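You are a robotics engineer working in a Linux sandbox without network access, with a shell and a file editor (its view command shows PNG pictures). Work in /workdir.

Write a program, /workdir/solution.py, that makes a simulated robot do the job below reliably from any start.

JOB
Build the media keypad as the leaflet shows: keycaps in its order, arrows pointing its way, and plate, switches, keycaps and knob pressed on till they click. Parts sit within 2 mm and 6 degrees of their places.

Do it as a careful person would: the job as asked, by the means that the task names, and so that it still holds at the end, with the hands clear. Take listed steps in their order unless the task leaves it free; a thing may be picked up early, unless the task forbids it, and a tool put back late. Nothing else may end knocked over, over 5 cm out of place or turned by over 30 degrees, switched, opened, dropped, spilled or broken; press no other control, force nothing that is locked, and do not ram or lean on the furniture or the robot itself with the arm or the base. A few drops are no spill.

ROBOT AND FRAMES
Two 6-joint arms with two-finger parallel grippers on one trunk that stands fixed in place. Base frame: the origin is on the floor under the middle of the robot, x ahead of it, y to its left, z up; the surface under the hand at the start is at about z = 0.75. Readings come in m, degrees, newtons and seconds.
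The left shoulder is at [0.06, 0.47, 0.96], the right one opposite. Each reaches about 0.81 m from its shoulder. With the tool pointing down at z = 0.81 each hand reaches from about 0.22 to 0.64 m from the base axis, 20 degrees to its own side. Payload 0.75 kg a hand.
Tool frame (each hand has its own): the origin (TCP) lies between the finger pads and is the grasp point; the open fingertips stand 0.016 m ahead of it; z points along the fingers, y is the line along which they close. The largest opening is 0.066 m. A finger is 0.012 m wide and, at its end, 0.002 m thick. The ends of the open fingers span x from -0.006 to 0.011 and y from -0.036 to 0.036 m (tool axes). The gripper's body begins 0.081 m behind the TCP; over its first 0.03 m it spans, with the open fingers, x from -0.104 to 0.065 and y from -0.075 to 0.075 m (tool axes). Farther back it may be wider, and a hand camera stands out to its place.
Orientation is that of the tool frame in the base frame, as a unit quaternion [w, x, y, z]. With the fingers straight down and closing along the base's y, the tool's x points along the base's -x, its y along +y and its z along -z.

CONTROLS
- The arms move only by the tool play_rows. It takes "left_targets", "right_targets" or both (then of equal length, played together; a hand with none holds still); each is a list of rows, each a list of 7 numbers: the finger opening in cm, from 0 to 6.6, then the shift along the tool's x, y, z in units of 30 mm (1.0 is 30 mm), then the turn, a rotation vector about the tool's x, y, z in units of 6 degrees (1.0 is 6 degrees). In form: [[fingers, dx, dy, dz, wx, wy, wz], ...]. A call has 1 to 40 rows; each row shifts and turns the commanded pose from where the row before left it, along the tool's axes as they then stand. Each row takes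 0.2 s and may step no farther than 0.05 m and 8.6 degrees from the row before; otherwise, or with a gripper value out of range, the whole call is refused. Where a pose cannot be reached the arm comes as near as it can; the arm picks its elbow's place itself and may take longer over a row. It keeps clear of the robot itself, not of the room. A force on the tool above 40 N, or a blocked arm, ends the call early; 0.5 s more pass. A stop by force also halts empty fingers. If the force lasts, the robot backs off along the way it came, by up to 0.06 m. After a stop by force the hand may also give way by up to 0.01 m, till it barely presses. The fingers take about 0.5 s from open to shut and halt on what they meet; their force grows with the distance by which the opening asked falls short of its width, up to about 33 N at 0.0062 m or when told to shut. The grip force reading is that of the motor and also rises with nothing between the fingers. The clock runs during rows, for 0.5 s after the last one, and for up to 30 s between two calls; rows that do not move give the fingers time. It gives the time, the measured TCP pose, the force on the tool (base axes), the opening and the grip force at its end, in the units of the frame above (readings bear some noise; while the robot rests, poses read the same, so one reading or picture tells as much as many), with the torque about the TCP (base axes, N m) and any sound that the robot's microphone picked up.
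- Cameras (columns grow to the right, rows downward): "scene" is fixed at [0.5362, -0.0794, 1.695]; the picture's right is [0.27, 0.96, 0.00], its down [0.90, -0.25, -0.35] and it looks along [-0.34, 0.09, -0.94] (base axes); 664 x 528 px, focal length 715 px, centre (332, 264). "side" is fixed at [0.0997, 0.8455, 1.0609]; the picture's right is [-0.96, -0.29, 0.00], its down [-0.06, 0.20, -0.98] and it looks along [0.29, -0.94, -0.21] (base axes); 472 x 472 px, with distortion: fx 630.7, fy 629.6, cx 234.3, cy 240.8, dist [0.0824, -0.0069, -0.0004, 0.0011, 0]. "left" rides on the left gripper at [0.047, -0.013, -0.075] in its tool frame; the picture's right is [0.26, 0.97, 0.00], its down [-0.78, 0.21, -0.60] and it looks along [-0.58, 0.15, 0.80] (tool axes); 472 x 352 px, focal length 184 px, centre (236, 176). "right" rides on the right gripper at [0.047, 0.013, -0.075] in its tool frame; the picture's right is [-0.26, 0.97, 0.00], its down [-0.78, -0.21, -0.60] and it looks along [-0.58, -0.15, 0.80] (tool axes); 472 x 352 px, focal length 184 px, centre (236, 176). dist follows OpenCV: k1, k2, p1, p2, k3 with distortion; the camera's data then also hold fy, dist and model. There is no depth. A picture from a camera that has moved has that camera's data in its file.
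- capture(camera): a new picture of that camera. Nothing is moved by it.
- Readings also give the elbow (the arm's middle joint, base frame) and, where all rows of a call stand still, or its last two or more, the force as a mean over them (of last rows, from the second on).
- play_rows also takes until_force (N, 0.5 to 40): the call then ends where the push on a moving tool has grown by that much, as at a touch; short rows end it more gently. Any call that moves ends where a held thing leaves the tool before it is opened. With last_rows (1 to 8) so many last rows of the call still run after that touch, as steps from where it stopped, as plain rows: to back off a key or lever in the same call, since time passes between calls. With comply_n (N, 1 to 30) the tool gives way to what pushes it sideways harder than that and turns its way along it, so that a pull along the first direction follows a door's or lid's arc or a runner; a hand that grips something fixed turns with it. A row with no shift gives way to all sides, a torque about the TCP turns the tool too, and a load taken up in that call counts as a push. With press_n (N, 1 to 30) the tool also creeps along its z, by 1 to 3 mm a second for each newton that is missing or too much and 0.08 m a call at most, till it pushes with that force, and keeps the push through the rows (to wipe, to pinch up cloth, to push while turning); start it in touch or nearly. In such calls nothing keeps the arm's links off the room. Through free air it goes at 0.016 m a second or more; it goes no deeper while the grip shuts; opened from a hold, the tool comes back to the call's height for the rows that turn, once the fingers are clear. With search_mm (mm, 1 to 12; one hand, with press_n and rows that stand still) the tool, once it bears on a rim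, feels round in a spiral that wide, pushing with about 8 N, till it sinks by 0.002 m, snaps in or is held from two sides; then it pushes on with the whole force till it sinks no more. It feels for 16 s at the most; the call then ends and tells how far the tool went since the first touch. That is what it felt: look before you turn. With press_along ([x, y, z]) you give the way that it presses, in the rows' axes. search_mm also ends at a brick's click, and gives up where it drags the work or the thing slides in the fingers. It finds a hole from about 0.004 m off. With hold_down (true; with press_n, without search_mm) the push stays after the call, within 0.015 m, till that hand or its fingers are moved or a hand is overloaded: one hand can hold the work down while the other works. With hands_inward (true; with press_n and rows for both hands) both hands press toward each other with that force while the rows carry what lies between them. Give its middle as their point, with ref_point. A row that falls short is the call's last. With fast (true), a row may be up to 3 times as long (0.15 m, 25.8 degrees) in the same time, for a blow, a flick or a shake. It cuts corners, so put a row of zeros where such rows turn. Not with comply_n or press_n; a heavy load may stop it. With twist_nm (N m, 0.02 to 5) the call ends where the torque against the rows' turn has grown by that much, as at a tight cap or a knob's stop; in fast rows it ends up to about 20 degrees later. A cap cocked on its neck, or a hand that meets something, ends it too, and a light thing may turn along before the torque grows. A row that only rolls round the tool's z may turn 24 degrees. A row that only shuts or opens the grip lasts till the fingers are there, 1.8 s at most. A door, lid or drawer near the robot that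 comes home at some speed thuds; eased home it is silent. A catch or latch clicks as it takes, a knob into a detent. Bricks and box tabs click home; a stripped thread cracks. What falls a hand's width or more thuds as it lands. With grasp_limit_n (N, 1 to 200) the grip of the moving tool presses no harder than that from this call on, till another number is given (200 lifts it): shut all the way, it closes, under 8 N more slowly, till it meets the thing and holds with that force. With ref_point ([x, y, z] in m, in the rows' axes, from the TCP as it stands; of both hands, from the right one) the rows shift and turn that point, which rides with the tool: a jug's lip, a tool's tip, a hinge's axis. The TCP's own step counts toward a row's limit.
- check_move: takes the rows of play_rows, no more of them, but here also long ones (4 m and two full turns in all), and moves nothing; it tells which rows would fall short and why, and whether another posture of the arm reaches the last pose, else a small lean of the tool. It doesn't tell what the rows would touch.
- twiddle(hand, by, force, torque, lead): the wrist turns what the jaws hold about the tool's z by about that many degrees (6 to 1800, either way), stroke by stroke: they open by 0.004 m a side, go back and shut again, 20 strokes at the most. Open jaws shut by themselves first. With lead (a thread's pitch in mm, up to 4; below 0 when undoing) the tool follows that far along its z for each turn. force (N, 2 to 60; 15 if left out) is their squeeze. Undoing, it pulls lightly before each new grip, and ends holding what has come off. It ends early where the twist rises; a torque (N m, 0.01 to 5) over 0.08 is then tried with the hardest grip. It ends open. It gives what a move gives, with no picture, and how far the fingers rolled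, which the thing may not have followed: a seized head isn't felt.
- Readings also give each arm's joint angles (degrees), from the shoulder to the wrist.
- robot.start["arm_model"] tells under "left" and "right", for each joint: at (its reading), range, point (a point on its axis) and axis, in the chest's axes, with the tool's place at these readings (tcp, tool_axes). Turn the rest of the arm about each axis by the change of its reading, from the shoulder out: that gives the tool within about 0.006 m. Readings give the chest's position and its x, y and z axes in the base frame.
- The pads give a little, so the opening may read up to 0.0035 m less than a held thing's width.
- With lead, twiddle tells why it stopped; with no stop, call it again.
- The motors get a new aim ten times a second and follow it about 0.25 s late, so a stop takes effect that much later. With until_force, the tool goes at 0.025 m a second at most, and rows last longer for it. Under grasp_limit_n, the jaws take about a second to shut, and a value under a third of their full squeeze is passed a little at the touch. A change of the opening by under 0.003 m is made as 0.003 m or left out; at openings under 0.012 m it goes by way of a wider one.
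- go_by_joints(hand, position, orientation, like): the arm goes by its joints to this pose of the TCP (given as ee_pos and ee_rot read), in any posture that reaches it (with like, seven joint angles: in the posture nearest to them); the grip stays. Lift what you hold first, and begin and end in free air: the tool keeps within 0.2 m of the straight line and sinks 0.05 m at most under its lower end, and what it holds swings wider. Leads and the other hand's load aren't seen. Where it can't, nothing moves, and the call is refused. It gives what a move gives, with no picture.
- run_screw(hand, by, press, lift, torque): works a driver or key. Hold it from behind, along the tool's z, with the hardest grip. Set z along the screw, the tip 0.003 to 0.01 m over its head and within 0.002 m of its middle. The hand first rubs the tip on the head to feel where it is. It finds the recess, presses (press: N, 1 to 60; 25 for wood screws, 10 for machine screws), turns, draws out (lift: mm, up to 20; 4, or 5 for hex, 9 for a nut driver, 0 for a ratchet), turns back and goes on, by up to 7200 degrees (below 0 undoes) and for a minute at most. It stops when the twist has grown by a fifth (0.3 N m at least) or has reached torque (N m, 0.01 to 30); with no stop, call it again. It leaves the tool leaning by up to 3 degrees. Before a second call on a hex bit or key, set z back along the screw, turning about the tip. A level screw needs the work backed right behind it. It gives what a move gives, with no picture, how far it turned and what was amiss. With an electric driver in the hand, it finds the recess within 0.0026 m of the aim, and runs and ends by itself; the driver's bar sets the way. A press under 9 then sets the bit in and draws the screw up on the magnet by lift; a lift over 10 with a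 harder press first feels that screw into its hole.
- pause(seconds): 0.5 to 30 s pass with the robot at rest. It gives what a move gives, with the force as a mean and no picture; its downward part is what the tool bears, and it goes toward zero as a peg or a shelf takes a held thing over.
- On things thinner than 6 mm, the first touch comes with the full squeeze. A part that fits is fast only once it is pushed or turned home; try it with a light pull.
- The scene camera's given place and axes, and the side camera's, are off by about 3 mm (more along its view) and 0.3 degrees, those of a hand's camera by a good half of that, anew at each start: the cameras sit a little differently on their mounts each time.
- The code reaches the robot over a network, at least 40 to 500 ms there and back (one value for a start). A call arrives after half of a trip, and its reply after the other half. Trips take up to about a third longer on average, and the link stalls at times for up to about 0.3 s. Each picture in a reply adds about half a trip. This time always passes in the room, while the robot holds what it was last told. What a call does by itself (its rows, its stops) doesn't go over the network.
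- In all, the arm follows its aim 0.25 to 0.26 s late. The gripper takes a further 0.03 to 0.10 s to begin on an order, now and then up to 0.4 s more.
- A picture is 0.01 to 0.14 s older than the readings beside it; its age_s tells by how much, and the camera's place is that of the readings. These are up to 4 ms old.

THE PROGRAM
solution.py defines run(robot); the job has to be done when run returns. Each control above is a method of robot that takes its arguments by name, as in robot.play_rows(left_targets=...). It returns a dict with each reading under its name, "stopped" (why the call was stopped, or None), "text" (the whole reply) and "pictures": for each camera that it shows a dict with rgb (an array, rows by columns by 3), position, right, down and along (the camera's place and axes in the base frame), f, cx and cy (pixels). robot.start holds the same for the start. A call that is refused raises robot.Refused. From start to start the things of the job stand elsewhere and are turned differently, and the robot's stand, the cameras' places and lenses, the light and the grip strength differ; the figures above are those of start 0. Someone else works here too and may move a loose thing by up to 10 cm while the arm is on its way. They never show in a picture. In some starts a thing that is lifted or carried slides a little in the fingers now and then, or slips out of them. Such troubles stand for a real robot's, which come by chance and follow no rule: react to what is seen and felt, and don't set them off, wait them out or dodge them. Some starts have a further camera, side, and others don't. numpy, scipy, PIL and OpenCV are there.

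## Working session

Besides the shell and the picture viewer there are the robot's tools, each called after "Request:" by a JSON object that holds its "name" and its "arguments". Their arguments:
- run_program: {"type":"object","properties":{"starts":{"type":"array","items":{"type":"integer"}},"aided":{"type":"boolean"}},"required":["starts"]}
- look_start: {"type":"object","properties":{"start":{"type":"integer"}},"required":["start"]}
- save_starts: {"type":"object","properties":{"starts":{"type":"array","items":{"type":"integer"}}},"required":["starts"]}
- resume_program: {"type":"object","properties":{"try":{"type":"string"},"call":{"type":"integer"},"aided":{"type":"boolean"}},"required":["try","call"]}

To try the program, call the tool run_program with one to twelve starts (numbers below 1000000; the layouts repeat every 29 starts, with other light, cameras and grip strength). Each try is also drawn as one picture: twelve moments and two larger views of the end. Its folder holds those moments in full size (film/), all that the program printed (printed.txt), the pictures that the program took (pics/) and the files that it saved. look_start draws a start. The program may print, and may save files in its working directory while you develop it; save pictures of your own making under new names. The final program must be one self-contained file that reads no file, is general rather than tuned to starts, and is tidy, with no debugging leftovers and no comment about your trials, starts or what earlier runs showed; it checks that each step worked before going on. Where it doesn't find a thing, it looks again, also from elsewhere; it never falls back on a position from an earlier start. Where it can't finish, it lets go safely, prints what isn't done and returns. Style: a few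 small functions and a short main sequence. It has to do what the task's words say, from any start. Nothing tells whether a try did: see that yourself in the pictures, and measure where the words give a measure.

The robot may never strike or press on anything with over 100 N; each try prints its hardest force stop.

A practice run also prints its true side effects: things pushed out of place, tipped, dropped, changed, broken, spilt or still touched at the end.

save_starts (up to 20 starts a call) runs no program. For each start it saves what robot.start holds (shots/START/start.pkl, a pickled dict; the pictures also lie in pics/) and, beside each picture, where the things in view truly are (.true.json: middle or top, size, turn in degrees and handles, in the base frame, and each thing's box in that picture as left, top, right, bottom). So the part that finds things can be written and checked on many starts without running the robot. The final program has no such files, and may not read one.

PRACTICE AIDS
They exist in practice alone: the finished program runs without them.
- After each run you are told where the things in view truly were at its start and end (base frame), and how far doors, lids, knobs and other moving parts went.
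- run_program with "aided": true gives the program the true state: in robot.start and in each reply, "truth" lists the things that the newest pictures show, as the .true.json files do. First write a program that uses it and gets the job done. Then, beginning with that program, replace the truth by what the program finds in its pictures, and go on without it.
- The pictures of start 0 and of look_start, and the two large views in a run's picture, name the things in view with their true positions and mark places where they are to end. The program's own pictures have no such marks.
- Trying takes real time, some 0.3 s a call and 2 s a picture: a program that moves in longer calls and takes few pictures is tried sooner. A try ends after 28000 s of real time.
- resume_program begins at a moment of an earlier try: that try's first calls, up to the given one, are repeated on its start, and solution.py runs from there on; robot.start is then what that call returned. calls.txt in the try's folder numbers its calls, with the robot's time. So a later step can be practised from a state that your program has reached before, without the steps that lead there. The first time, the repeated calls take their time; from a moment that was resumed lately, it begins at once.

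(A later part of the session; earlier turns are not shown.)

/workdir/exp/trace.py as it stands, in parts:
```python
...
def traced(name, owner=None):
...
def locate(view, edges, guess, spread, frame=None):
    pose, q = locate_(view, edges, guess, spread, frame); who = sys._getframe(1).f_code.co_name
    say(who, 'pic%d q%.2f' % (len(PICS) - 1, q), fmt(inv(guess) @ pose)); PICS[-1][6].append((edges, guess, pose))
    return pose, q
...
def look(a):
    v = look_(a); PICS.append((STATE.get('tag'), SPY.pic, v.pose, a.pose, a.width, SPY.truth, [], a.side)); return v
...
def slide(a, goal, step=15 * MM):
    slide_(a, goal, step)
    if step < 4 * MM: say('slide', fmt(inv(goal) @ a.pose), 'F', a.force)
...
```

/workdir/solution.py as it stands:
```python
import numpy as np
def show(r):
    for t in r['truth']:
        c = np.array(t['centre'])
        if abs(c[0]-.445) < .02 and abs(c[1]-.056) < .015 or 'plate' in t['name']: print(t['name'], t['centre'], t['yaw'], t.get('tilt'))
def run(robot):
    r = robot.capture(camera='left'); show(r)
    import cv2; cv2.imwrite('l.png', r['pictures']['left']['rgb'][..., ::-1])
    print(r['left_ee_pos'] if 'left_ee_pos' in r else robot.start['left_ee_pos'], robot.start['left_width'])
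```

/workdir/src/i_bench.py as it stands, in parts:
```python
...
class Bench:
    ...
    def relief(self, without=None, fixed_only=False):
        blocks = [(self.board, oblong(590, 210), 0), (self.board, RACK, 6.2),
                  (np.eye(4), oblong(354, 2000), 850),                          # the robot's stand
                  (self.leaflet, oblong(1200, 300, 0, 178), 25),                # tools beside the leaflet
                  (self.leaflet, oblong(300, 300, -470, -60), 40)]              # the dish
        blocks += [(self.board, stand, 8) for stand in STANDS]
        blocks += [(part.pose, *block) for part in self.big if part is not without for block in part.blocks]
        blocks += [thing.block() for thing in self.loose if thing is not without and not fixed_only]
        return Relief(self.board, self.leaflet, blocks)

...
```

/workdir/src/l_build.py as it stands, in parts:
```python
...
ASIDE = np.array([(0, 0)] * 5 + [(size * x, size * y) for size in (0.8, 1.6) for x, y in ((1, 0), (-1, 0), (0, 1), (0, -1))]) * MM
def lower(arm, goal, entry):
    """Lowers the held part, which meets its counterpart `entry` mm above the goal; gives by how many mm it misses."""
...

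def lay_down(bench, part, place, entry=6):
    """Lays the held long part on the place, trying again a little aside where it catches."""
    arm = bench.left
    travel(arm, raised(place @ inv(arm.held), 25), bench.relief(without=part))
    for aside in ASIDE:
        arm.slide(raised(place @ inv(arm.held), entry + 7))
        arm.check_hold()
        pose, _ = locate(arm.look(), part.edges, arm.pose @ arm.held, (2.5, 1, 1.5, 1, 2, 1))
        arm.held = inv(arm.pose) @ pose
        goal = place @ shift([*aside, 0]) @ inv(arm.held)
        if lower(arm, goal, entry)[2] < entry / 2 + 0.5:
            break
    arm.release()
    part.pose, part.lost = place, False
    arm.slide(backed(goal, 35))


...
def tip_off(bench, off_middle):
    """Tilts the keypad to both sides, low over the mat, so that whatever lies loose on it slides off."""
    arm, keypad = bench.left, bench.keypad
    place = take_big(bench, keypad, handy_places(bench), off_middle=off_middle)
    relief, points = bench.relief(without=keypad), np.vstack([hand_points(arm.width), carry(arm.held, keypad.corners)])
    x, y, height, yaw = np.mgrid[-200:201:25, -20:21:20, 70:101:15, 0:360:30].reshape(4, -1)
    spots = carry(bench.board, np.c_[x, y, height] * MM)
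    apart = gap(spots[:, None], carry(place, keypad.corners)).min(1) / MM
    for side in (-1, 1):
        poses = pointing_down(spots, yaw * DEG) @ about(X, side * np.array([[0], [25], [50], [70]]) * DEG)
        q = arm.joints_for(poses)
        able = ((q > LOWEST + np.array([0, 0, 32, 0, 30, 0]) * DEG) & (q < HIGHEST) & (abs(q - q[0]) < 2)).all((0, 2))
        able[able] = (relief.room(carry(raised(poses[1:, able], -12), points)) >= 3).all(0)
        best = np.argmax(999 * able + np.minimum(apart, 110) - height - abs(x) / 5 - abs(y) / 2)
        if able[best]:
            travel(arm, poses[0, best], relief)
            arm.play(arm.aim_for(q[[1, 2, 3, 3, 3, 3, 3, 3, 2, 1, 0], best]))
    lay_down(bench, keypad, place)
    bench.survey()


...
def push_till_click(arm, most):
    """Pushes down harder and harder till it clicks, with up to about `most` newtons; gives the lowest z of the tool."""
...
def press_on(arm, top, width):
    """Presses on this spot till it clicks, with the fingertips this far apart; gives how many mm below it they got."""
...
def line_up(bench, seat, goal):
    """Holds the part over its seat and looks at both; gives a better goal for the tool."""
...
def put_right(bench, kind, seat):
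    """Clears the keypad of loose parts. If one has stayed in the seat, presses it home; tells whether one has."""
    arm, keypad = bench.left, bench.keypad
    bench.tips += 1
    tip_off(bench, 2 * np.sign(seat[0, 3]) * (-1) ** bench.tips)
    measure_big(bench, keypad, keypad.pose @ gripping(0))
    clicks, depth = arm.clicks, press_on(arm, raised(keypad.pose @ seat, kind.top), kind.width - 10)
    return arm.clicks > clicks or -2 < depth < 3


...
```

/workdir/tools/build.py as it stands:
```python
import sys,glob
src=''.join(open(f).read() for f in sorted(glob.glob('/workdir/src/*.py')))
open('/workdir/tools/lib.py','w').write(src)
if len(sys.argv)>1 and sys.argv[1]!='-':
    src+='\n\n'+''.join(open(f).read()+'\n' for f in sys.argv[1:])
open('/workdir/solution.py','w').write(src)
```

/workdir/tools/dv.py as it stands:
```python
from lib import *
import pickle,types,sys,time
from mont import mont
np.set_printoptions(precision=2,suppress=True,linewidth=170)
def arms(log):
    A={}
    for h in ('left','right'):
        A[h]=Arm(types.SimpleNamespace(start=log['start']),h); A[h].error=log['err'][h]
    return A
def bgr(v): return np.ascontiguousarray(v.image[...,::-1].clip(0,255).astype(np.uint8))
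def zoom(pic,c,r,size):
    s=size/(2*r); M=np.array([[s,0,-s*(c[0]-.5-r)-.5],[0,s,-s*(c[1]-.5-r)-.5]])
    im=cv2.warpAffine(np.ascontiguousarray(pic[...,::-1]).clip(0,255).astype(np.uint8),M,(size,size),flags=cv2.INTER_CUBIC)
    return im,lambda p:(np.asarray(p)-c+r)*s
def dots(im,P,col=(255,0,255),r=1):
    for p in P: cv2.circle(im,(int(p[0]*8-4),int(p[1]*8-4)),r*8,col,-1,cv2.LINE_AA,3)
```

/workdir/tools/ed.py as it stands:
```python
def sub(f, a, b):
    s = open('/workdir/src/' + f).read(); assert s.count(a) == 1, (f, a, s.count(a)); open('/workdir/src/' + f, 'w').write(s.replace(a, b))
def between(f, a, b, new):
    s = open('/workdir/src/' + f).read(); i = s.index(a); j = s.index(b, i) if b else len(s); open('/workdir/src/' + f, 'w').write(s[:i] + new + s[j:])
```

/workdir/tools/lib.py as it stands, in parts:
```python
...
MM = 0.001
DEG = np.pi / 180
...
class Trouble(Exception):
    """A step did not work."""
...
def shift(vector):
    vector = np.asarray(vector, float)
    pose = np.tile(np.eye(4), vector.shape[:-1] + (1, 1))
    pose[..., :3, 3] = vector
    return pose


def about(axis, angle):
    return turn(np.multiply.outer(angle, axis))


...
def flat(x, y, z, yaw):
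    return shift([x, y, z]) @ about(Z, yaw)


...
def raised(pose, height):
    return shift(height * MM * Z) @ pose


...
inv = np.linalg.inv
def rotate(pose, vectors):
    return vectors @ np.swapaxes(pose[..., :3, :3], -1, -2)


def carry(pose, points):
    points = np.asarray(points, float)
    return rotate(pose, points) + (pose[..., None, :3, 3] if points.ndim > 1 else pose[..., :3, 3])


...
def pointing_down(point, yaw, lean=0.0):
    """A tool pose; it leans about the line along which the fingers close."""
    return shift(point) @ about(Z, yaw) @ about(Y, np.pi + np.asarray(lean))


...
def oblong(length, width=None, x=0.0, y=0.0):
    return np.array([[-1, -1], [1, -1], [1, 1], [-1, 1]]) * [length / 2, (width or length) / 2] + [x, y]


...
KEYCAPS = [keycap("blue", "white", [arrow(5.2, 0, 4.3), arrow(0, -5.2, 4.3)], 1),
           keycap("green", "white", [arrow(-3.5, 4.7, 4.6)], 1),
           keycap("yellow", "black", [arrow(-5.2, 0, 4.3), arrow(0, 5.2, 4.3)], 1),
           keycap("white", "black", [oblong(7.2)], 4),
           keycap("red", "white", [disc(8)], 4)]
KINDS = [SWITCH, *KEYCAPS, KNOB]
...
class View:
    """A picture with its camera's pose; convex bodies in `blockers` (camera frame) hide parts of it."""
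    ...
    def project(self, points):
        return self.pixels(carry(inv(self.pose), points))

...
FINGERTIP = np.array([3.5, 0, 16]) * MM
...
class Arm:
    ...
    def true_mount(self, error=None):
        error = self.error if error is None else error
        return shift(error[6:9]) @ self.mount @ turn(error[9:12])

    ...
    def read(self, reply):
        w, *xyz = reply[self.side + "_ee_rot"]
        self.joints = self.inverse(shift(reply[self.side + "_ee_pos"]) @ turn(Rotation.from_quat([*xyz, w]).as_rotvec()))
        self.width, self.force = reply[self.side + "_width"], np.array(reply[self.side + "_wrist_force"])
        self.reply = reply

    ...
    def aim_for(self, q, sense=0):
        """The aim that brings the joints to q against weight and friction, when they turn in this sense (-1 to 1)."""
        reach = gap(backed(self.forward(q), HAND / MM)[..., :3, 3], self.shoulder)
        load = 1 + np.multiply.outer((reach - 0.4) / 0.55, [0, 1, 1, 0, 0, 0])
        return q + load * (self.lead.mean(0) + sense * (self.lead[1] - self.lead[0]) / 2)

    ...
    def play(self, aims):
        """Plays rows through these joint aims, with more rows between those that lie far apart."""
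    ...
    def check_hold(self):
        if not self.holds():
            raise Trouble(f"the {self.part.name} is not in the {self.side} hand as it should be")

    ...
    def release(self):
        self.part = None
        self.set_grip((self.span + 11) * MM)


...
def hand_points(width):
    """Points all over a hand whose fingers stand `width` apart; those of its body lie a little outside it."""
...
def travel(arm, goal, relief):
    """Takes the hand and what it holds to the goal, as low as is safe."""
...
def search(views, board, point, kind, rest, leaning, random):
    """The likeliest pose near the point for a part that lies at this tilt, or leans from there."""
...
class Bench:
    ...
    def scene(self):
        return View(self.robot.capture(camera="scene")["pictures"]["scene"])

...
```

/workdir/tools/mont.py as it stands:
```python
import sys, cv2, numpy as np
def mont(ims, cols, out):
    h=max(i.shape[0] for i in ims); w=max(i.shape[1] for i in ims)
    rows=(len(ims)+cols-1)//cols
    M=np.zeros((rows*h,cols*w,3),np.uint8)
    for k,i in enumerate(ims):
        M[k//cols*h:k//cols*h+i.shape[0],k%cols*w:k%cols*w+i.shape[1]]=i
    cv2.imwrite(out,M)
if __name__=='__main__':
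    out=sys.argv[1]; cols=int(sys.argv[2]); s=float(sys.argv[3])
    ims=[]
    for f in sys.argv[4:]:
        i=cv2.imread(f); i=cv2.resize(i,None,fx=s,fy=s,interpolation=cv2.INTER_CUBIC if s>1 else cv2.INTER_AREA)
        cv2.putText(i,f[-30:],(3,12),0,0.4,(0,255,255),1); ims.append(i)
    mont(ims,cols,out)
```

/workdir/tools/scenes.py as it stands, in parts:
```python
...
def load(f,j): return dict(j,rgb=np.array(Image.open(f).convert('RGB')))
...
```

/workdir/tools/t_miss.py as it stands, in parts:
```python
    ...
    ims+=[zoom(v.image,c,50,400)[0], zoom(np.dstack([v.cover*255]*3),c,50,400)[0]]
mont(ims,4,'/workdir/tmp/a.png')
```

```bash
cd /workdir && cat > tools/t_noclick.py <<'E'
import glob,re,sys,numpy as np,collections
want=sys.argv[1]; N=0; H=collections.Counter()
for d in sorted(glob.glob('/workdir/runs/0[456]*')):
    try: L=open(d+'/out.txt').read().split('\n')
    except Exception: continue
    if 'DROPPED' in ''.join(L) and 0: continue
    kind=None;ev=None;out=[]
    for l in L:
        m=re.match(r' *> (\w+) #(\d+) t\d+ *(.*)',l)
        if m and m[1] in('fit_small','recover','put_right'):
            if ev: out.append(ev)
            ev=None
            if m[1]=='fit_small': kind=m[3].split()[0] if 'keycap' not in m[3] else 'cap'
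        if m and m[1]=='insert' and kind==want: ev=[d[14:].replace('_start','/')+'#'+m[2]]
        if ev is None: continue
        if m and m[1]=='press_on': ev.append('PRESS')
        if 'snap' in l: ev.append('*')
        if 'thud' in l: ev.append('THUD')
        if 'TROUBLE' in l: ev.append('TROUBLE')
        m=re.match(r' *< lower \[(.*?)\]',l)
        if m: v=[float(x) for x in m[1].split()]; ev.append('L(%.1f,%.1f)'%(np.hypot(*v[:2]),v[2]))
        m=re.match(r' *push (\d+) \[(.*?)\]',l)
        if m and m[1]!='0': ev.append('%s:%s'%(m[1],m[2].split()[2]))
    if ev: out.append(ev)
    for e in out:
        N+=1
        if '*' in e:
            i=e.index('*'); nxt=e[i+1] if i+1<len(e) else ''
            H[('P' if 'PRESS' in e[:i] else '')+(nxt.split(':')[0] if ':' in nxt else 'lower')]+=1
        if 'PRESS' in e or 'TROUBLE' in e: print(' '.join(e))
print(N,sorted(H.items()))
E
python3 tools/t_noclick.py cap | cut -c1-220; python3 tools/t_noclick.py switch | cut -c1-200 | tail -32; python3 tools/t_noclick.py knob | cut -c1-200 | tail -14
```

```text
041/1#921 14:0.3 20:0.9 26:1.0 32:1.4 PRESS 14:0.3 20:0.4 26:0.5 * 32:1.6
041/4#1005 14:0.0 20:0.1 26:0.5 32:1.8 PRESS 14:6.6 20:7.0 26:7.0 32:7.0 38:7.2 44:7.3 TROUBLE
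044/2#818 L(0.3,0.6) 14:1.1 20:1.3 26:1.5 32:1.6 PRESS 14:0.1 20:0.2 26:0.3 * 32:1.3
044/22#744 L(0.3,0.4) 14:0.0 20:0.0 26:0.1 32:0.2 PRESS * 14:0.8
044/5#740 L(0.5,2.6) 14:0.3 20:1.4 26:3.1 32:6.4 PRESS * 14:1.0
051/20#757 TROUBLE
051/23#1108 TROUBLE
051/62#1050 TROUBLE
058/227#1140 TROUBLE
058/23#994 TROUBLE
058/24#790 L(1.0,0.6) 14:0.6 20:0.8 26:0.9 32:1.1 PRESS 14:0.4 20:0.5 26:0.6 * 32:1.6
058/24#980 TROUBLE
058/27#905 TROUBLE
058/59#1209 TROUBLE
058/59#1240 TROUBLE
058/66#897 L(1.1,0.5) 14:0.0 20:0.1 26:0.2 32:0.7 PRESS 14:0.2 20:0.3 26:0.5 * 32:1.3
058/66#947 TROUBLE
058/66#1342 L(0.2,0.9) 14:0.2 20:0.4 26:0.3 32:0.9 PRESS 14:0.2 20:0.3 26:0.4 32:0.6 * 38:1.5
058/69#1015 TROUBLE
060/302#504 L(1.3,0.9) 14:0.1 20:0.2 26:0.4 32:1.8 THUD PRESS 14:6.6 20:6.6 26:6.7 32:6.7 38:6.8 44:6.8 50:6.8 TROUBLE
060/312#625 L(0.6,2.2) 14:0.2 20:1.9 26:5.3 32:5.3 PRESS 14:-0.1 * 20:-0.1
060/312#814 L(0.4,-0.6) 14:0.6 20:0.7 26:0.8 32:0.8 PRESS 14:0.0 20:0.1 26:0.1 32:0.2 * 38:0.9
060/317#445 L(0.3,-0.2) 14:0.4 20:0.5 26:0.6 32:0.8 PRESS 14:0.2 20:0.4 26:0.5 32:0.6 * 38:1.7
211 [('14', 8), ('20', 47), ('26', 80), ('32', 49), ('P14', 2), ('P20', 1), ('P32', 4), ('P38', 3), ('lower', 4)]
051/62#546 TROUBLE
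051/66#332 TROUBLE
051/66#489 L(1.1,0.4) 14:0.1 20:0.2 26:0.3 32:0.4 PRESS * 14:0.8
058/227#464 L(0.7,0.1) 14:0.3 20:0.4 26:0.5 32:0.7 PRESS * 14:1.3
058/227#535 TROUBLE
058/23#204 L(0.9,4.9) L(0.5,2.0) 14:0.1 20:0.2 26:0.2 32:0.2 PRESS * 14:1.0
058/23#540 TROUBLE
058/24#209 L(0.1,0.9) 14:0.1 20:0.2 26:0.3 32:0.4 PRESS * 14:1.2
058/24#283 TROUBLE
058/25#149 TROUBLE
058/27#383 TROUBLE
058/27#736 L(0.5,0.4) 14:1.0 20:1.2 26:1.3 32:1.4 PRESS * 14:1.8
058/28#169 TROUBLE
058/58#368 TROUBLE
058/58#817 L(1.8,4.0) L(0.4,3.1) 14:-0.1 20:0.0 26:0.1 32:0.1 PRESS * 14:0.9
058/59#747 TROUBLE
058/66#288 L(1.9,3.6) L(0.7,1.9) 14:0.0 20:0.1 26:0.2 32:0.3 PRESS * 14:1.4
058/66#432 TROUBLE
058/69#420 TROUBLE
060/301#178 L(1.9,3.5) 14:0.0 20:0.6 26:1.0 32:1.1 PRESS * 14:0.9
060/302#242 L(0.5,2.3) 14:1.3 20:1.3 26:1.4 32:1.4 PRESS * 14:0.8
060/302#317 L(1.2,2.4) 14:0.0 20:0.4 26:1.2 32:3.0 PRESS * 14:1.1
060/302#375 L(0.7,1.3) 14:0.1 20:0.2 26:0.2 32:0.3 PRESS * 14:1.0
060/302#455 L(0.4,1.8) 14:0.1 20:0.1 26:0.1 32:0.2 PRESS * 14:0.7
060/304#248 L(1.6,3.9) L(1.0,4.7) L(0.5,2.4) 14:-0.0 20:0.1 26:0.1 32:0.1 PRESS * 14:0.7
060/307#220 L(0.6,0.8) 14:0.0 20:0.0 26:0.1 32:0.1 PRESS * 14:0.9
060/312#292 L(0.2,0.7) 14:0.0 20:-0.0 26:-0.1 32:-0.2 PRESS * 14:0.9
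060/314#293 L(1.4,2.7) 14:0.0 20:0.2 26:1.3 32:1.4 PRESS * 14:1.1
060/314#453 L(0.2,1.2) 14:0.1 20:0.3 26:0.4 32:0.5 PRESS * 14:1.2
060/318#204 L(0.5,0.2) 14:0.3 20:0.3 26:0.3 32:0.3 PRESS * 14:0.8
060/325#461 L(0.6,0.8) 14:0.1 20:0.2 26:0.3 32:0.4 PRESS * 14:1.1
265 [('12', 3), ('14', 160), ('17', 2), ('20', 14), ('26', 1), ('32', 1), ('P14', 34), ('Plower', 1), ('lower', 14)]
041/1#1030 14:1.2 20:1.9 26:2.2 32:3.0 PRESS 14:0.1 20:0.2 26:0.4 * 32:1.6
041/14#763 14:0.1 20:0.0 26:0.1 32:0.1 PRESS 14:0.3 20:0.3 * 26:1.2
044/15#583 L(0.4,-0.1) 14:0.2 20:0.9 26:2.5 32:2.7 PRESS 14:0.2 20:0.4 26:0.7 32:0.9 * 38:1.9
044/22#790 L(1.3,0.7) 14:1.2 20:1.7 26:2.1 32:3.3 PRESS 14:0.1 20:0.1 26:0.2 32:0.2 * 38:1.0
051/23#1600 L(0.1,-0.7) 14:0.3 20:0.4 26:0.8 32:2.7 PRESS 14:0.1 20:0.2 26:0.1 32:0.2 * 38:1.3
051/25#1029 TROUBLE
058/23#1098 L(0.9,1.1) 14:2.1 20:2.6 26:3.4 32:3.8 PRESS 14:0.2 20:0.2 26:0.3 32:0.3 * 38:1.5
058/24#1412 L(0.4,1.4) 14:2.4 20:3.2 26:3.3 32:3.5 PRESS 14:0.3 20:0.6 26:0.7 * 32:1.8
058/25#1208 TROUBLE
058/27#1048 L(0.5,-0.7) 14:0.9 20:1.5 26:3.6 32:3.7 PRESS 14:0.1 20:0.3 * 26:1.2
058/58#1291 TROUBLE
060/304#746 L(0.5,-0.5) 14:0.3 20:0.3 26:0.5 32:3.8 PRESS 14:0.1 20:0.2 26:0.2 * 32:1.2
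060/325#773 L(0.6,-0.9) 14:0.3 20:0.6 26:0.7 32:1.0 PRESS 14:0.1 20:0.2 26:0.3 * 32:1.2
42 [('20', 10), ('26', 11), ('32', 5), ('P26', 2), ('P32', 4), ('P38', 6), ('lower', 1)]
```

```bash
cd /workdir && sed -n 388,412p runs/060_start302/out.txt | cut -c1-140; echo ...; sed -n 637,668p runs/060_start302/out.txt | cut -c1-140; sed -n 1336,1352p runs/060_start302/calls.txt
```

```text
  > put_right #738 t1347  blue keycap
   > tip_off #738 t1347  2.000
    > take_big #738 t1347  keypad
     > measure_big #738 t1347  keypad
      measure_big pic105 q0.69 [0.4 -1.2 -1.0 -0.0 0.2 -0.1]
      measure_big pic105 q0.50 [-0.4 1.2 -0.8 0.2 -0.3 -0.1]
     settle 6 [0.8 -0.2 -1.6 -0.0 0.1 0.2]
     slide [-0.7 1.0 -0.7 0.1 0.1 -0.1] F [ 0.3 -0.6  3.2]
     width 0.0458
    < take_big [405.9 136.6 761.0 -0.0 -0.0 -164.8]
    > lay_down #759 t1404  keypad
     lay_down pic106 q0.23 [1.6 0.3 -2.7 -0.2 -1.8 0.3]
     > lower #763 t1408 left 6
      settle 9 [-0.6 2.0 -0.5 -0.2 -0.1 -0.3]
      slide [-0.3 2.1 -4.7 -0.2 -0.0 -0.1] F [-3.  -3.  15.9]
      slide [0.0 2.3 -9.6 -0.3 0.1 -0.0] F [-4.4  0.6 21.8]
     < lower [ 0.3 -2.2  8.6]
     lay_down pic107 q0.27 [0.7 -0.9 -1.2 1.3 -2.0 -0.0]
     > lower #776 t1432 left 6
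      settle 7 [-0.6 0.1 -0.4 0.1 -0.0 -0.0]
      slide [-0.2 0.1 -4.5 -0.0 -0.1 -0.0] F [-4.8 -0.4 15.8]
      slide [0.1 -0.2 -8.8 -0.2 0.2 0.1] F [-6.1  2.1 22.3]
     < lower [-0.5 -0.1  7.8]
     lay_down pic108 q0.29 [0.0 0.2 -0.7 1.0 -0.6 0.0]
     > lower #787 t1452 left 6
...
  > put_right #1325 t2467  blue keycap
   > tip_off #1325 t2467  -2.000
    > take_big #1325 t2467  keypad
     > measure_big #1325 t2467  keypad
      measure_big pic232 q0.51 [-0.0 0.1 0.1 -0.1 -0.0 0.1]
      measure_big pic232 q0.55 [-6.3 -0.1 -0.1 0.0 0.2 0.1]
     settle 1 [-0.1 -0.6 -1.4 -0.0 -0.0 0.2]
     slide [-0.4 -1.1 0.0 0.4 -0.2 -0.1] F [-7.9  6.7  2.5]
     width 0.0458
    < take_big [405.7 136.6 761.0 -0.0 -0.0 -104.9]
    !! 1343 ['heard: thud'] None [2.0, -8.2, -8.7]
    > lay_down #1345 t2521  keypad
     TROUBLE the keypad is not in the left hand as it should be
 > recover #1348 t2527 
  > free_hands #1348 t2527 
   !! 1350 [] stopped in row 3 (left hand): the held thing left the tool; the commanded pose is now the measured one [-2.9, 3.3, -1.4]
   TROUBLE the left arm was stopped: stopped in row 3 (left hand): the held thing left the tool; the commanded pose is now the measured one
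 > recover #1350 t2531 
  > free_hands #1350 t2531 
  > find_big #1352 t2534  keypad
   > survey #1352 t2534 
   < survey 
  > survey #1363 t2560 
  < survey 
 > fit_small #1367 t2569  blue keycap -54.100
  > inspect #1367 t2569  Thing(None [ 428. -181.  767.])
   pic237 white  0.99 T0 | white  0.98 T0 | white  0.79 T1 | white  0.79 T1 | white  0.79 T1
  < Thing(white keycap [ 428. -181.  766.] T0) True
  > inspect #1374 t2583  Thing(None [ 311. -214.  756.])
   pic239 white  0.52 T179 | white  0.52 T179 | white  0.47 T0 | white  0.47 T0 | white  0.43 T100
   pic240 white  0.51 T179 | white  0.45 T179 | white  0.35 T0 | white  0.34 T0 | white  0.33 T100
  < Thing(white keycap [ 309. -209.  755.] T179) True
1336 2489.3 s play_rows
1337 2491.1 s play_rows
1338 2492.9 s play_rows
1339 2494.5 s play_rows
1340 2499.8 s play_rows
1341 2500.9 s go_by_joints
1342 2507.9 s play_rows
1343 2513.5 s play_rows
1344 2514.7 s go_by_joints
1345 2521.0 s play_rows
1346 2524.1 s play_rows
1347 2525.3 s go_by_joints
1348 2526.7 s play_rows
1349 2528.4 s play_rows
1350 2530.6 s play_rows
1351 2532.7 s play_rows
1352 2534.3 s play_rows
```

```bash
cd /workdir/tools && cat > t_others.py <<'E'
from dv import *
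import glob
for d in sorted(sum([glob.glob('/workdir/runs/%s*'%a) for a in sys.argv[1:]],[])):
    try: P=pickle.load(open(d+'/pics.pkl','rb'))
    except Exception: continue
    last={}
    for i,p in enumerate(P):
        for t in p[5] or []:
            n=t['name']
            if any(k in n for k in ('key','switch','knob')) or sum(u['name']==n for u in p[5])>1 or 'resistor' in n: continue
            c=np.r_[np.array(t['centre'])/MM,t['yaw']]
            if n in last and 60>abs(c-last[n][1]).max()>2.5: print(d[14:],n,'pic',last[n][0],'->',i,p[0],(c-last[n][1]).round())
            last[n]=(i,c)
E
python3 t_others.py 060 058 051 044 | grep -v '302' | head -30; sed -n 1,30p ../runs/060_start318/out.txt | cut -c1-120
```

```text
044_start15 leaflet pic 23 -> 24 pick_up [3. 0. 0. 0.]
058_start59 project board pic 219 -> 220 lay_down [-53.  24.   0. -10.]
058_start59 leaflet pic 235 -> 237 survey [ 34. -16.   0.  -9.]
058_start59 pliers pic 229 -> 243 inspect [  4.   3.   0. -15.]
058_start66 project board pic 168 -> 169 lay_down [-18.   6.   0.  -4.]
060_start318 steel parts dish pic 7 -> 60 inspect [-9. 13.  0.  7.]
 > get_ready #0 t0 
  > calibrate #6 t18 right 
  > calibrate #30 t54 left 
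 > fit_circuit_board #50 t80 
  > back_on_stands #50 t80  circuit board
  > put_on_pins #50 t80  circuit board case 5.800
   > take_big #50 t80  circuit board case
    > measure_big #50 t80  case
     measure_big pic1 q0.86 [0.3 1.9 0.5 -0.1 -0.0 0.1]
     measure_big pic1 q0.86 [-0.3 -1.9 0.5 0.1 0.1 0.1]
    > measure_big #53 t86  circuit board
     measure_big pic2 q0.77 [2.7 -0.4 0.8 0.0 -0.1 -0.1]
     measure_big pic2 q0.57 [-2.6 0.4 0.6 -0.0 0.2 -0.0]
    settle 1 [-0.0 0.5 -0.3 -0.3 -0.1 0.1]
    slide [0.4 1.0 -0.3 -0.1 0.0 -0.2] F [-1.7  0.5  3.3]
    width 0.0386
   < take_big [444.1 205.2 780.7 -0.0 -0.1 90.0]
   > lay_down #63 t105  circuit board 5.800
    lay_down pic3 q0.54 [-0.4 0.9 0.5 -0.0 0.1 -0.3]
    > lower #67 t113 left 5.800
     settle 1 [0.6 0.1 -0.2 0.2 -0.0 0.2]
     slide [-0.6 1.0 0.6 -0.2 -0.1 -0.1] F [-4.7  2.6  3.3]
     slide [-0.3 0.5 -2.7 -0.1 -0.0 -0.1] F [-8.9  5.2  7.3]
    < lower [-0.5  0.3  1.7]
   > measure_big #72 t121  circuit board
    measure_big pic4 q0.68 [-0.0 0.3 -0.7 -0.1 -0.2 -0.2]
    measure_big pic4 q0.52 [0.3 -0.4 1.4 -0.1 -1.1 0.1]
 > fit_plate #75 t124 
  > back_on_stands #75 t124  plate
  > measure_big #75 t124  circuit board
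```

```bash
cd /workdir && cat src/c_view.py src/g_cal.py; sed -n 1,122p src/a_base.py | grep -n "def \|^[A-Z_, ]* = \|class "
```

```text
# ---------------------------------------------------------------- pictures

def camera_pose(picture):
    axes = np.array([picture["right"], picture["down"], picture["along"]]).T
    return shift(picture["position"]) @ turn(Rotation.from_matrix(axes).as_rotvec())


class View:
    """A picture with its camera's pose; convex bodies in `blockers` (camera frame) hide parts of it."""

    def __init__(self, picture, pose=None, blockers=()):
        self.pose = camera_pose(picture) if pose is None else pose
        self.focal, self.centre = picture["f"], np.array([picture["cx"], picture["cy"]])
        self.image = cv2.GaussianBlur(picture["rgb"].astype(np.float32), (0, 0), 0.6)
        self.open = np.zeros(self.image.shape[:2], np.float32)
        self.open[3:-3, 3:-3] = 1
        for corners in blockers:
            self.hide(corners)

    def hide(self, corners):
        hull = cv2.convexHull(self.pixels(corners).clip(-9000, 9000).astype(np.int32))
        cv2.fillConvexPoly(self.open, hull, 0)
        cv2.polylines(self.open, [hull], True, 0, 3)

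    def pixels(self, points):
        return self.centre + self.focal * points[..., :2] / np.maximum(points[..., 2:], 4 * MM)

    def project(self, points):
        return self.pixels(carry(inv(self.pose), points))

    def hits(self, pixels, z):
        """Where the rays through these pixels meet the level z."""
        rays = rotate(self.pose, np.insert((pixels - self.centre) / self.focal, 2, 1, axis=-1))
        return self.pose[:3, 3] + rays * (z - self.pose[2, 3]) / np.minimum(rays[..., 2:], -0.01)


def sample(image, pixels):
    grid = pixels.reshape(-1, pixels.shape[-2], 2).astype(np.float32) - 0.5
    parts = [cv2.remap(image, grid[i:i + 30000], None, cv2.INTER_LINEAR) for i in range(0, len(grid), 30000)]
    return np.concatenate(parts).reshape(pixels.shape[:-1] + image.shape[2:])


def any_contrast(change):
    return np.linalg.norm(change, axis=-1)


def onto_mat(change):
    return 3 * np.maximum(change @ [1, -1, 0], 0)


def seen_edges(view, edges, placed):
    """The edge points that face the camera and are not hidden, with their pixels and normals."""
    points = carry(placed, edges[:, :3])
    one, other = [(rotate(placed, edges[:, i:i + 3]) * unit(points)).sum(1) < -0.02 for i in (6, 9)]
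    pixels = view.pixels(points)
    along = unit(view.pixels(points + 0.1 * MM * rotate(placed, edges[:, 3:6])) - pixels)
    keep = np.where(edges[:, 12] > 0, one ^ other, one | other) & (sample(view.open, pixels) > 0.99)
    keep = np.flatnonzero(keep)[np.unique(pixels[keep] // 2.5 @ [1, 1000], return_index=True)[1]]
    return edges[keep, :3], pixels[keep], along[keep] @ [[0, 1], [-1, 0]]


def clearness(change, level):
    return np.tanh(5 * change / (level.mean(-1) + 20))


def nearest_edges(view, pixels, normals, reach, contrast):
    """How far along each normal the picture has an edge, and how clear (0 to 1) that edge is."""
    steps = np.arange(-reach - 1, reach + 1.01, 0.5)
    line = pixels[:, None] + steps[:, None] * normals[:, None]
    side = 0.7 * (normals @ [[0, 1], [-1, 0]])[:, None]
    profile = (sample(view.image, line + side) + sample(view.image, line - side)) / 2
    slope = contrast(profile[:, 2:] - profile[:, :-2])
    steps = steps[2:-2]
    before, here, after = slope[:, :-2], slope[:, 1:-1], slope[:, 2:]
    clear = clearness(here, profile[:, 2:-2]) * (here >= np.maximum(before, after))
    clear *= sample(view.open, line[:, 2:-2]) > 0.5
    best = np.arange(len(pixels)), np.argmax(clear * np.exp(-1.2 * (steps / reach) ** 2), 1)
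    bend = np.minimum(before[best] - 2 * here[best] + after[best], -1e-6)
    return steps[best[1]] + np.clip((before[best] - after[best]) / bend, -1, 1) / 4, clear[best] ** 2


def align(sights, place, spread, reaches, start=None):
    """Finds the numbers x (near zero, within about `spread`) that lay model edges on picture edges.

    `sights` lists (view, edges); place(x) gives each one's model-to-camera transform.
    Returns x and the share of the visible edge points that found their edge.
    """
    spread = np.asarray(spread, float)
    x = np.zeros(len(spread)) if start is None else np.array(start)
    for reach in reaches:
        placed = np.array([place(x + step) for step in np.vstack([0 * x, np.diag(spread) * 1e-4])])
        rows = [np.zeros((0, len(x) + 2))]
        for i, (view, edges) in enumerate(sights):
            points, pixels, normals = seen_edges(view, edges, placed[0, i])
            if len(points):
                contrast = onto_mat if edges is MAT_EDGES else any_contrast
                slopes = ((view.pixels(carry(placed[1:, i], points)) - pixels) * normals).sum(2).T / 1e-4
                rows.append(np.column_stack([slopes, *nearest_edges(view, pixels, normals, reach, contrast)]))
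        rows = np.vstack(rows)
        slopes, offsets, clear, change = rows[:, :-2], rows[:, -2], rows[:, -1], 0 * x
        for _ in range(5):
            miss = offsets - slopes @ change
            weighted = slopes.T * clear / (1 + (miss / (0.25 * reach + 0.2)) ** 2) ** 2 / (0.25 * reach + 0.2) ** 2
            change = np.linalg.solve(weighted @ slopes + np.eye(len(x)), weighted @ offsets - x / spread)
        x = x + change * spread
    return x, (clear * np.exp(-(miss / 0.8) ** 2)).sum() / (len(miss) + 10)


def refine(views, edges, guess, spread, reaches=(8, 6, 4, 3, 2, 1.5), frame=None):
    """The pose near `guess` at which the edges fit the pictures; `spread` is in mm and degrees along `frame`."""
    frame = guess if frame is None else frame
    nudged = lambda x: frame @ nudge(x) @ inv(frame) @ guess
    x, quality = align([(view, edges) for view in views], lambda x: [inv(view.pose) @ nudged(x) for view in views],
                       np.multiply(spread, [MM, MM, MM, DEG, DEG, DEG]), reaches)
    return nudged(x), quality


def locate(view, edges, guess, spread, frame=None):
    """Like `refine`, but from several starts along the frame's x and y, so that no edge is taken for its neighbour."""
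    frame = guess if frame is None else frame
    steps = np.stack(np.meshgrid(*[np.arange(-2.5, 2.51, 0.5 / size) * size for size in spread[:2]], [0]), -1)[:, :, 0]
    poses = frame @ shift(steps * MM) @ inv(frame) @ guess
    points, _, normals = seen_edges(view, edges, inv(view.pose) @ guess)
    if len(points) < 10:
        return guess, 0
    pixels = view.project(carry(poses, points))
    one, other = sample(view.image, pixels + 0.8 * normals), sample(view.image, pixels - 0.8 * normals)
    scores = (clearness(any_contrast(one - other), (one + other) / 2) ** 2).mean(-1).astype(np.float32)
    starts = [poses[peak] for peak in sorted(peaks(scores, 2, 0), key=lambda peak: -scores[peak])[:4]]
    fits = [refine([view], edges, start, spread, (3, 2, 1.5), frame) for start in starts]
    fits.append(refine([view], edges, guess, spread, (6, 4, 3, 2, 1.5), frame))
    way = lambda pose: (inv(frame) @ pose @ inv(guess) @ frame)[:2, 3] / MM / spread[:2]
    return max(fits, key=lambda fit: fit[1] - 0.01 * (way(fit[0]) ** 2).sum())


def parking(arm):
    """The arm's joints when it is drawn in, and when it is then swung outward, out of the scene camera's sight."""
    eye, swings = np.array(arm.robot.start["pictures"]["scene"]["position"]), np.sign(arm.shoulder[1]) * np.arange(0, 121, 15) * DEG
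    bases = shift(arm.shoulder) @ about(Z, swings)
    poses = bases @ pointing_down([0.18, 0, 0.04], 0)
    stops = arm.inverse(poses)
    elbows, wrists = carry(bases @ about(Y, stops[:, 1]), UPPER_ARM), carry(poses, -HAND * Z)
    limbs = np.linspace([bases[:, :3, 3], elbows, wrists], [elbows, wrists, poses[:, :3, 3]], 5, axis=1).reshape(15, -1, 1, 3) - eye
    radii = np.r_[[0.05] * 5, [0.04] * 5, 0.06, 0.08, 0.11, 0.08, 0.05][:, None, None]
    sights = unit(at_height(np.mgrid[230:581:30, -280:481:30].reshape(2, -1).T, MAT_Z / MM) - eye)
    hidden = ((np.linalg.norm(np.cross(limbs, sights), axis=-1) < radii) & ((limbs * sights).sum(-1) > 0)).any(0).mean(-1)
    return stops[0], stops[np.argmin(hidden + 0.01 * abs(swings))]


def calibrate(arm, board, marks):
    """Looks at the board from several sides and learns how the arm's readings are off."""
    side, shots, arm.error = np.sign(arm.shoulder[1]), [], 0 * arm.error
    stops = [(200, -70, 150, 0, 0), (180, -30, 110, -60, 20), (180, -30, 100, 60, -10), (70, -60, 120, 50, 15),
             (70, -40, 100, -50, -10), (0, -70, 150, 0, 25), (0, -20, 100, 70, 0), (-80, -50, 110, -30, 10),
             (130, -50, 90, -85, 0), (130, -40, 130, 20, -15)]
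    for along, across, height, yaw, lean in stops:
        point = carry(board, np.array([-side * (along + 40 * (side < 0)), across, height]) * MM)
        out = (point - arm.shoulder) * [1, 1, 0]
        point -= unit(out) * max(0, np.linalg.norm(out) - 0.53)
        point[0] = np.clip(point[0], 0.26, 1)
        goal = pointing_down(point, np.arctan2(out[1], out[0]) + yaw * DEG, -lean * DEG)
        if arm.reaches(goal):
            arm.swing(arm.joints_for(goal))
            shots.append(arm.snap())
    arm.error, quality = fit_errors(arm, shots, board, marks)
    if quality < 0.3:
        raise Trouble(f"the {arm.side} hand's camera does not show the board as expected")


11:MM = 0.001
12:DEG = np.pi / 180
13:X, Y, Z = np.eye(3)
14:MAT_Z = 0.761
15:TABLE_Z = 0.750
18:class Trouble(Exception):
22:class Stopped(Trouble):
26:class Declined(Trouble):
30:class Missing(Trouble):
36:def unit(v):
40:def turn(vector):
48:def shift(vector):
55:def about(axis, angle):
59:QUARTER_TURNS = about(Z, np.arange(4) * np.pi / 2)
60:HALF_TURNS = QUARTER_TURNS[::2]
63:def flat(x, y, z, yaw):
67:def nudge(six):
71:def moved_to(pose, point):
77:def raised(pose, height):
81:def backed(pose, distance):
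88:def rotate(pose, vectors):
92:def carry(pose, points):
97:def rotation_vector(pose):
101:def yaw_of(pose):
105:def tilt_of(pose):
109:def wrap(angle, period=2 * np.pi):
113:def gap(a, b):
118:def pointing_down(point, yaw, lean=0.0):
```

```bash
cd /workdir/tools && python3 - <<'E'
from dv import *
P=pickle.load(open('/workdir/runs/060_start318/pics.pkl','rb'))
for i,p in enumerate(P[:62]):
    d=[t['centre'] for t in p[5] or [] if 'dish' in t['name']]
    if d or p[3] is not None and p[3][1,3]>.3: print(i,p[0],p[3] is not None and (p[3][:3,3]/MM).round(),d)
import glob
fs=sorted(glob.glob('/workdir/runs/060_start318/film/*.png')); print(fs[0],cv2.imread(fs[0]).shape)
v=View(P[0][1]); c=v.project(np.array([.43,.61,.771])); print(c)
ims=[]
for f in fs:
    im=cv2.imread(f); k=im.shape[1]/664; z=zoom(im[...,::-1],c*k+[40*k,0],int(110*k),260)[0]; cv2.putText(z,f[-12:],(3,14),0,.45,(0,255,255),1); ims.append(z)
mont(ims,6,'/workdir/tmp/a.png')
E
```

```text
0 scene False [[0.43, 0.61, 0.771]]
2 measure_big [437. 432. 814.] [[0.43, 0.61, 0.771]]
7 measure_big [347. 433. 819.] [[0.43, 0.61, 0.771]]
55 inspect [438. 385. 811.] []
56 inspect [427. 362. 820.] []
57 inspect [427. 357. 817.] []
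58 pick_up [432. 354. 813.] []
59 pick_up [436. 352. 817.] []
60 inspect [431. 455. 825.] [[0.421, 0.623, 0.771]]
61 inspect [433. 463. 821.] [[0.421, 0.623, 0.771]]
/workdir/runs/060_start318/film/00_0s.png (400, 640, 3)
[ 34.27 263.45]
```

View /workdir/tmp/a.png

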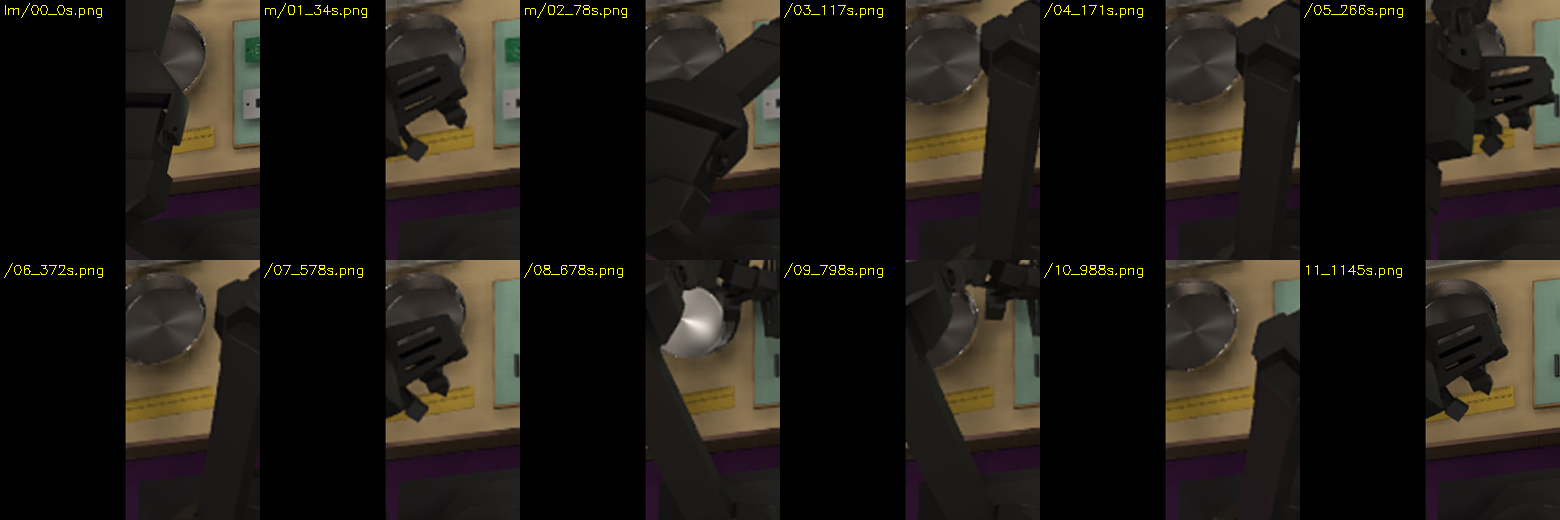

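```bash
cd /workdir/tools && python3 - <<'E'
from dv import *
import glob,json
R=[]
for f in sorted(glob.glob('/workdir/shots/*/pics/*scene.true.json')+glob.glob('/workdir/shots/*/*scene*.true.json')):
    T=json.load(open(f)); T=T if isinstance(T,list) else T.get('things') or list(T.values())[0]
    d=[t for t in T if 'dish' in t['name']]; l=[t for t in T if 'leaflet' in t['name']]
    if d and l:
        k='centre' if 'centre' in d[0] else 'middle'
        F=flat(*l[0][k],l[0].get('yaw',0)*DEG); R.append(np.r_[carry(inv(F),d[0][k])/MM,np.array(d[0]['size'])/MM])
R=np.array(R); print(len(R),R.min(0),R.max(0))
S=pickle.load(open(sorted(glob.glob('/workdir/runs/060_start318/ck*'))[0],'rb')); print(S['leaflet'][:3,3],S['board'][:3,3], carry(inv(S['leaflet']),[.43,.61,.771])/MM)
E
grep -n -A22 'pick_up pic59\|measure_held pic59' ../runs/060_start318/out.txt | cut -c1-120
```

```text
282:   measure_held pic59 q0.57 [-0.7 0.6 -1.7 0.7 11.6 -0.5]
283-  > set_down #433 t737  left
284-   settle 5 [0.3 0.1 -0.3 0.1 -0.1 0.0]
285-   slide [1.1 -0.1 -4.7 -0.1 -0.1 -0.1] F [ 0.   5.4 11.5]
286-  < set_down Thing(green keycap [435. 457. 770.])
287-  > inspect #444 t757  Thing(green keycap [435. 457. 770.])
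288-   pic61 green  0.58 T0 | green  0.58 T100 | green  0.58 T0 | green  0.56 T179 | green  0.51 T163
289-  < Thing(green keycap [435. 455. 770.] T131) True
290-  > choose_grasp #450 t767  Thing(green keycap [435. 455. 770.] T131) 6
291-  < choose_grasp left [-6.3 0.0 -10.6 54.1 -0.0 171.7] 3.914
292-  > pick_up #450 t767  left Thing(green keycap [435. 455. 770.] T131)
293-   reach_for pic62 q0.61 [1.5 -0.3 -1.7 0.1 -0.4 -0.1]
294-   settle 1 [0.3 0.0 -0.2 0.1 -0.0 -0.1]
295-   slide [-0.7 1.0 0.1 0.0 -0.1 -0.1] F [1.  1.3 4. ]
296-   width 0.0172
297-   measure_held pic63 q0.52 [-0.0 -0.1 -0.1 -0.1 0.9 -0.0]
298-  > set_down #459 t784  left
299-   settle 3 [0.1 -0.1 -0.2 -0.0 -0.0 0.3]
300-   slide [0.4 0.0 -0.4 -0.1 0.2 -0.1] F [-4.6  1.3  5.9]
301-  < set_down Thing(green keycap [435. 357. 770.])
302-  > inspect #468 t801  Thing(green keycap [435. 357. 770.])
303-   pic65 green  0.72 T106 | green  0.58 T100 | green  0.58 T100 | green  0.55 T0 | green  0.54 T0
304-  < Thing(green keycap [437. 357. 770.] T107) TrueTraceback (most recent call last):
  File "<stdin>", line 10, in <module>
    return umr_minimum(a, axis, None, out, keepdims, initial, where)
ValueError: zero-size array to reduction operation minimum which has no identity
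```

```bash
cd /workdir/tools && f=$(find ../shots -name '*scene*.true.json' | head -1); echo $f; python3 - <<'E'
from dv import *
import glob,json
R=[]
for f in sorted(glob.glob('/workdir/runs/0[456]*/pics.pkl'))[::3]:
    try: P=pickle.load(open(f,'rb'))
    except Exception: continue
    cks=glob.glob(f[:-8]+'ck*')
    d=[t for p in P[:12] for t in p[5] or [] if 'dish' in t['name']]
    if d and cks:
        S=pickle.load(open(cks[0],'rb'))
        if 'leaflet' in S: R.append(np.r_[carry(inv(S['leaflet']),d[0]['centre'])/MM,np.array(d[0]['size'])/MM])
R=np.array(R); print(len(R),R.min(0),R.max(0),np.median(R,0)); print(d and d[0])
E
```

```text
../shots/219/pics/000_scene.true.json
25 [-406.14 -109.38   10.    150.    146.     42.  ] [-382.38  -75.17   10.    150.    146.     42.  ] [-392.73  -93.17   10.    150.    146.     42.  ]
{'name': 'steel parts dish', 'centre': [0.43, 0.61, 0.771], 'size': [0.15, 0.146, 0.042], 'yaw': 0.0, 'tilt': 0, 'foot_top_z': [0.75, 0.792]}
```

```bash
cd /workdir && python3 - <<'E'
import sys; sys.path.insert(0,'tools')
from ed import *
sub('i_bench.py','oblong(300, 300, -470, -60), 40)]','oblong(320, 300, -460, -60), 40)]')
sub('l_build.py','''def lay_down(bench, part, place, entry=6):
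    """Lays the held long part on the place, trying again a little aside where it catches."""
    arm = bench.left
    travel(arm, raised(place @ inv(arm.held), 25), bench.relief(without=part))
    for aside in ASIDE:
        arm.slide(raised(place @ inv(arm.held), entry + 7))
        arm.check_hold()
        pose, _ = locate(arm.look(), part.edges, arm.pose @ arm.held, (2.5, 1, 1.5, 1, 2, 1))
        arm.held = inv(arm.pose) @ pose
        goal''','''def measure_held_big(arm):
    """Brings the pose of the held long part up to date; it may have swung about the fingertips."""
    arm.check_hold()
    view, fits = arm.look(), []
    for swing in (0, -6, 6, -12, 12, -18, 18, -25, 25):
        guess = arm.pose @ shift(FINGERTIP) @ about(Y, swing * DEG) @ shift(-FINGERTIP) @ arm.held
        pose, quality = locate(view, arm.part.edges, guess, (2.5, 1, 1.5, 1, 2, 1))
        fits.append((quality - 0.05 * bool(swing), pose))
        if quality > 0.45:
            break
    arm.held = inv(arm.pose) @ max(fits, key=lambda fit: fit[0])[1]


def lay_down(bench, part, place, entry=6):
    """Lays the held long part on the place, trying again a little aside where it catches."""
    arm = bench.left
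    travel(arm, raised(place @ inv(arm.held), 25), bench.relief(without=part))
    for aside in ASIDE:
        arm.slide(raised(place @ inv(arm.held), entry + 7))
        measure_held_big(arm)
        goal''')
sub('l_build.py','''            arm.play(arm.aim_for(q[[1, 2, 3, 3, 3, 3, 3, 3, 2, 1, 0], best]))
''','''            arm.play(arm.aim_for(q[[1, 2, 3, 3, 3, 3, 3, 3, 2, 1, 0], best]))
            measure_held_big(arm)
''')
sub('l_build.py','''    relief, points = bench.relief(without=keypad), np.vstack([hand_points(arm.width), carry(arm.held, keypad.corners)])
''','''    relief = bench.relief(without=keypad)
''')
sub('l_build.py','''        poses = pointing_down(spots, yaw * DEG) @ about(X, side''','''        points = np.vstack([hand_points(arm.width), carry(arm.held, keypad.corners)])
        poses = pointing_down(spots, yaw * DEG) @ about(X, side''')
sub('l_build.py','tip_off(bench, 2 * np.sign','tip_off(bench, np.sign')
E
cat > exp/e25.py <<'E'
import os, re
START = int(re.search(r'start(\d+)', os.getcwd())[1]); RNG = np.random.default_rng(START); REC = []
def record(bench, seat, what, miss):
    a = bench.left; a.look()
    REC.append(dict(what=what, pic=SPY.pic, cam=a.pose @ a.true_mount(), tool=a.pose, mount=a.true_mount(), width=a.width, held=a.held, kind=KINDS.index(a.part),
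        pose=bench.keypad.pose, edges=bench.keypad.edges, seat=seat, truth=SPY.truth, miss=miss, clicks=a.clicks, force=a.force)); PICS.pop()
    pickle.dump(REC[-1], open('rec%03d.pkl' % len(REC), 'wb'))
def insert(bench, seat, goal):
    arm, keypad, kind, at_first = bench.left, bench.keypad, bench.left.part, bench.left.clicks
    travel(arm, raised(goal, kind.entry + 20), bench.relief(without=keypad))
    n = 2 if kind in KEYCAPS else int(RNG.random() < .5)
    angle = RNG.uniform(0, 7, n); extra = np.c_[np.cos(angle), np.sin(angle)] * RNG.uniform(1.5, 3.2, (n, 1)) * MM
    for i, aside in enumerate(np.vstack([extra, ASIDE])):
        goal, clicks = line_up(bench, seat, goal), arm.clicks
        if i == 0: record(bench, seat, 'hover', None)
        *beside, above = miss = lower(arm, shift(rotate(keypad.pose, np.r_[aside, 0])) @ goal, kind.entry)
        record(bench, seat, 'off' if i < n else 'contact', miss)
        if i >= n and above < 3.5 and np.hypot(*beside) < 2 or arm.clicks > clicks:
            break
    else:
        raise Trouble(f"the {kind.name} would not go in")
    if arm.clicks == clicks:
        push_till_click(arm, 32)
        record(bench, seat, 'clicked' if arm.clicks > clicks else 'pushed', miss)
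    arm.release()
    arm.slide(raised(goal, 22))
    if arm.clicks == clicks:
        press_on(arm, raised(keypad.pose @ seat, kind.top), kind.width - 10)
    if arm.clicks == at_first:
        raise Trouble(f"the {kind.name} did not click")
traced('insert'); STATE['most'] = 3
E
python3 tools/build.py exp/trace.py exp/e25.py && python3 -c "
import ast;ast.parse(open('solution.py').read())"
```

```text
(no output)
```

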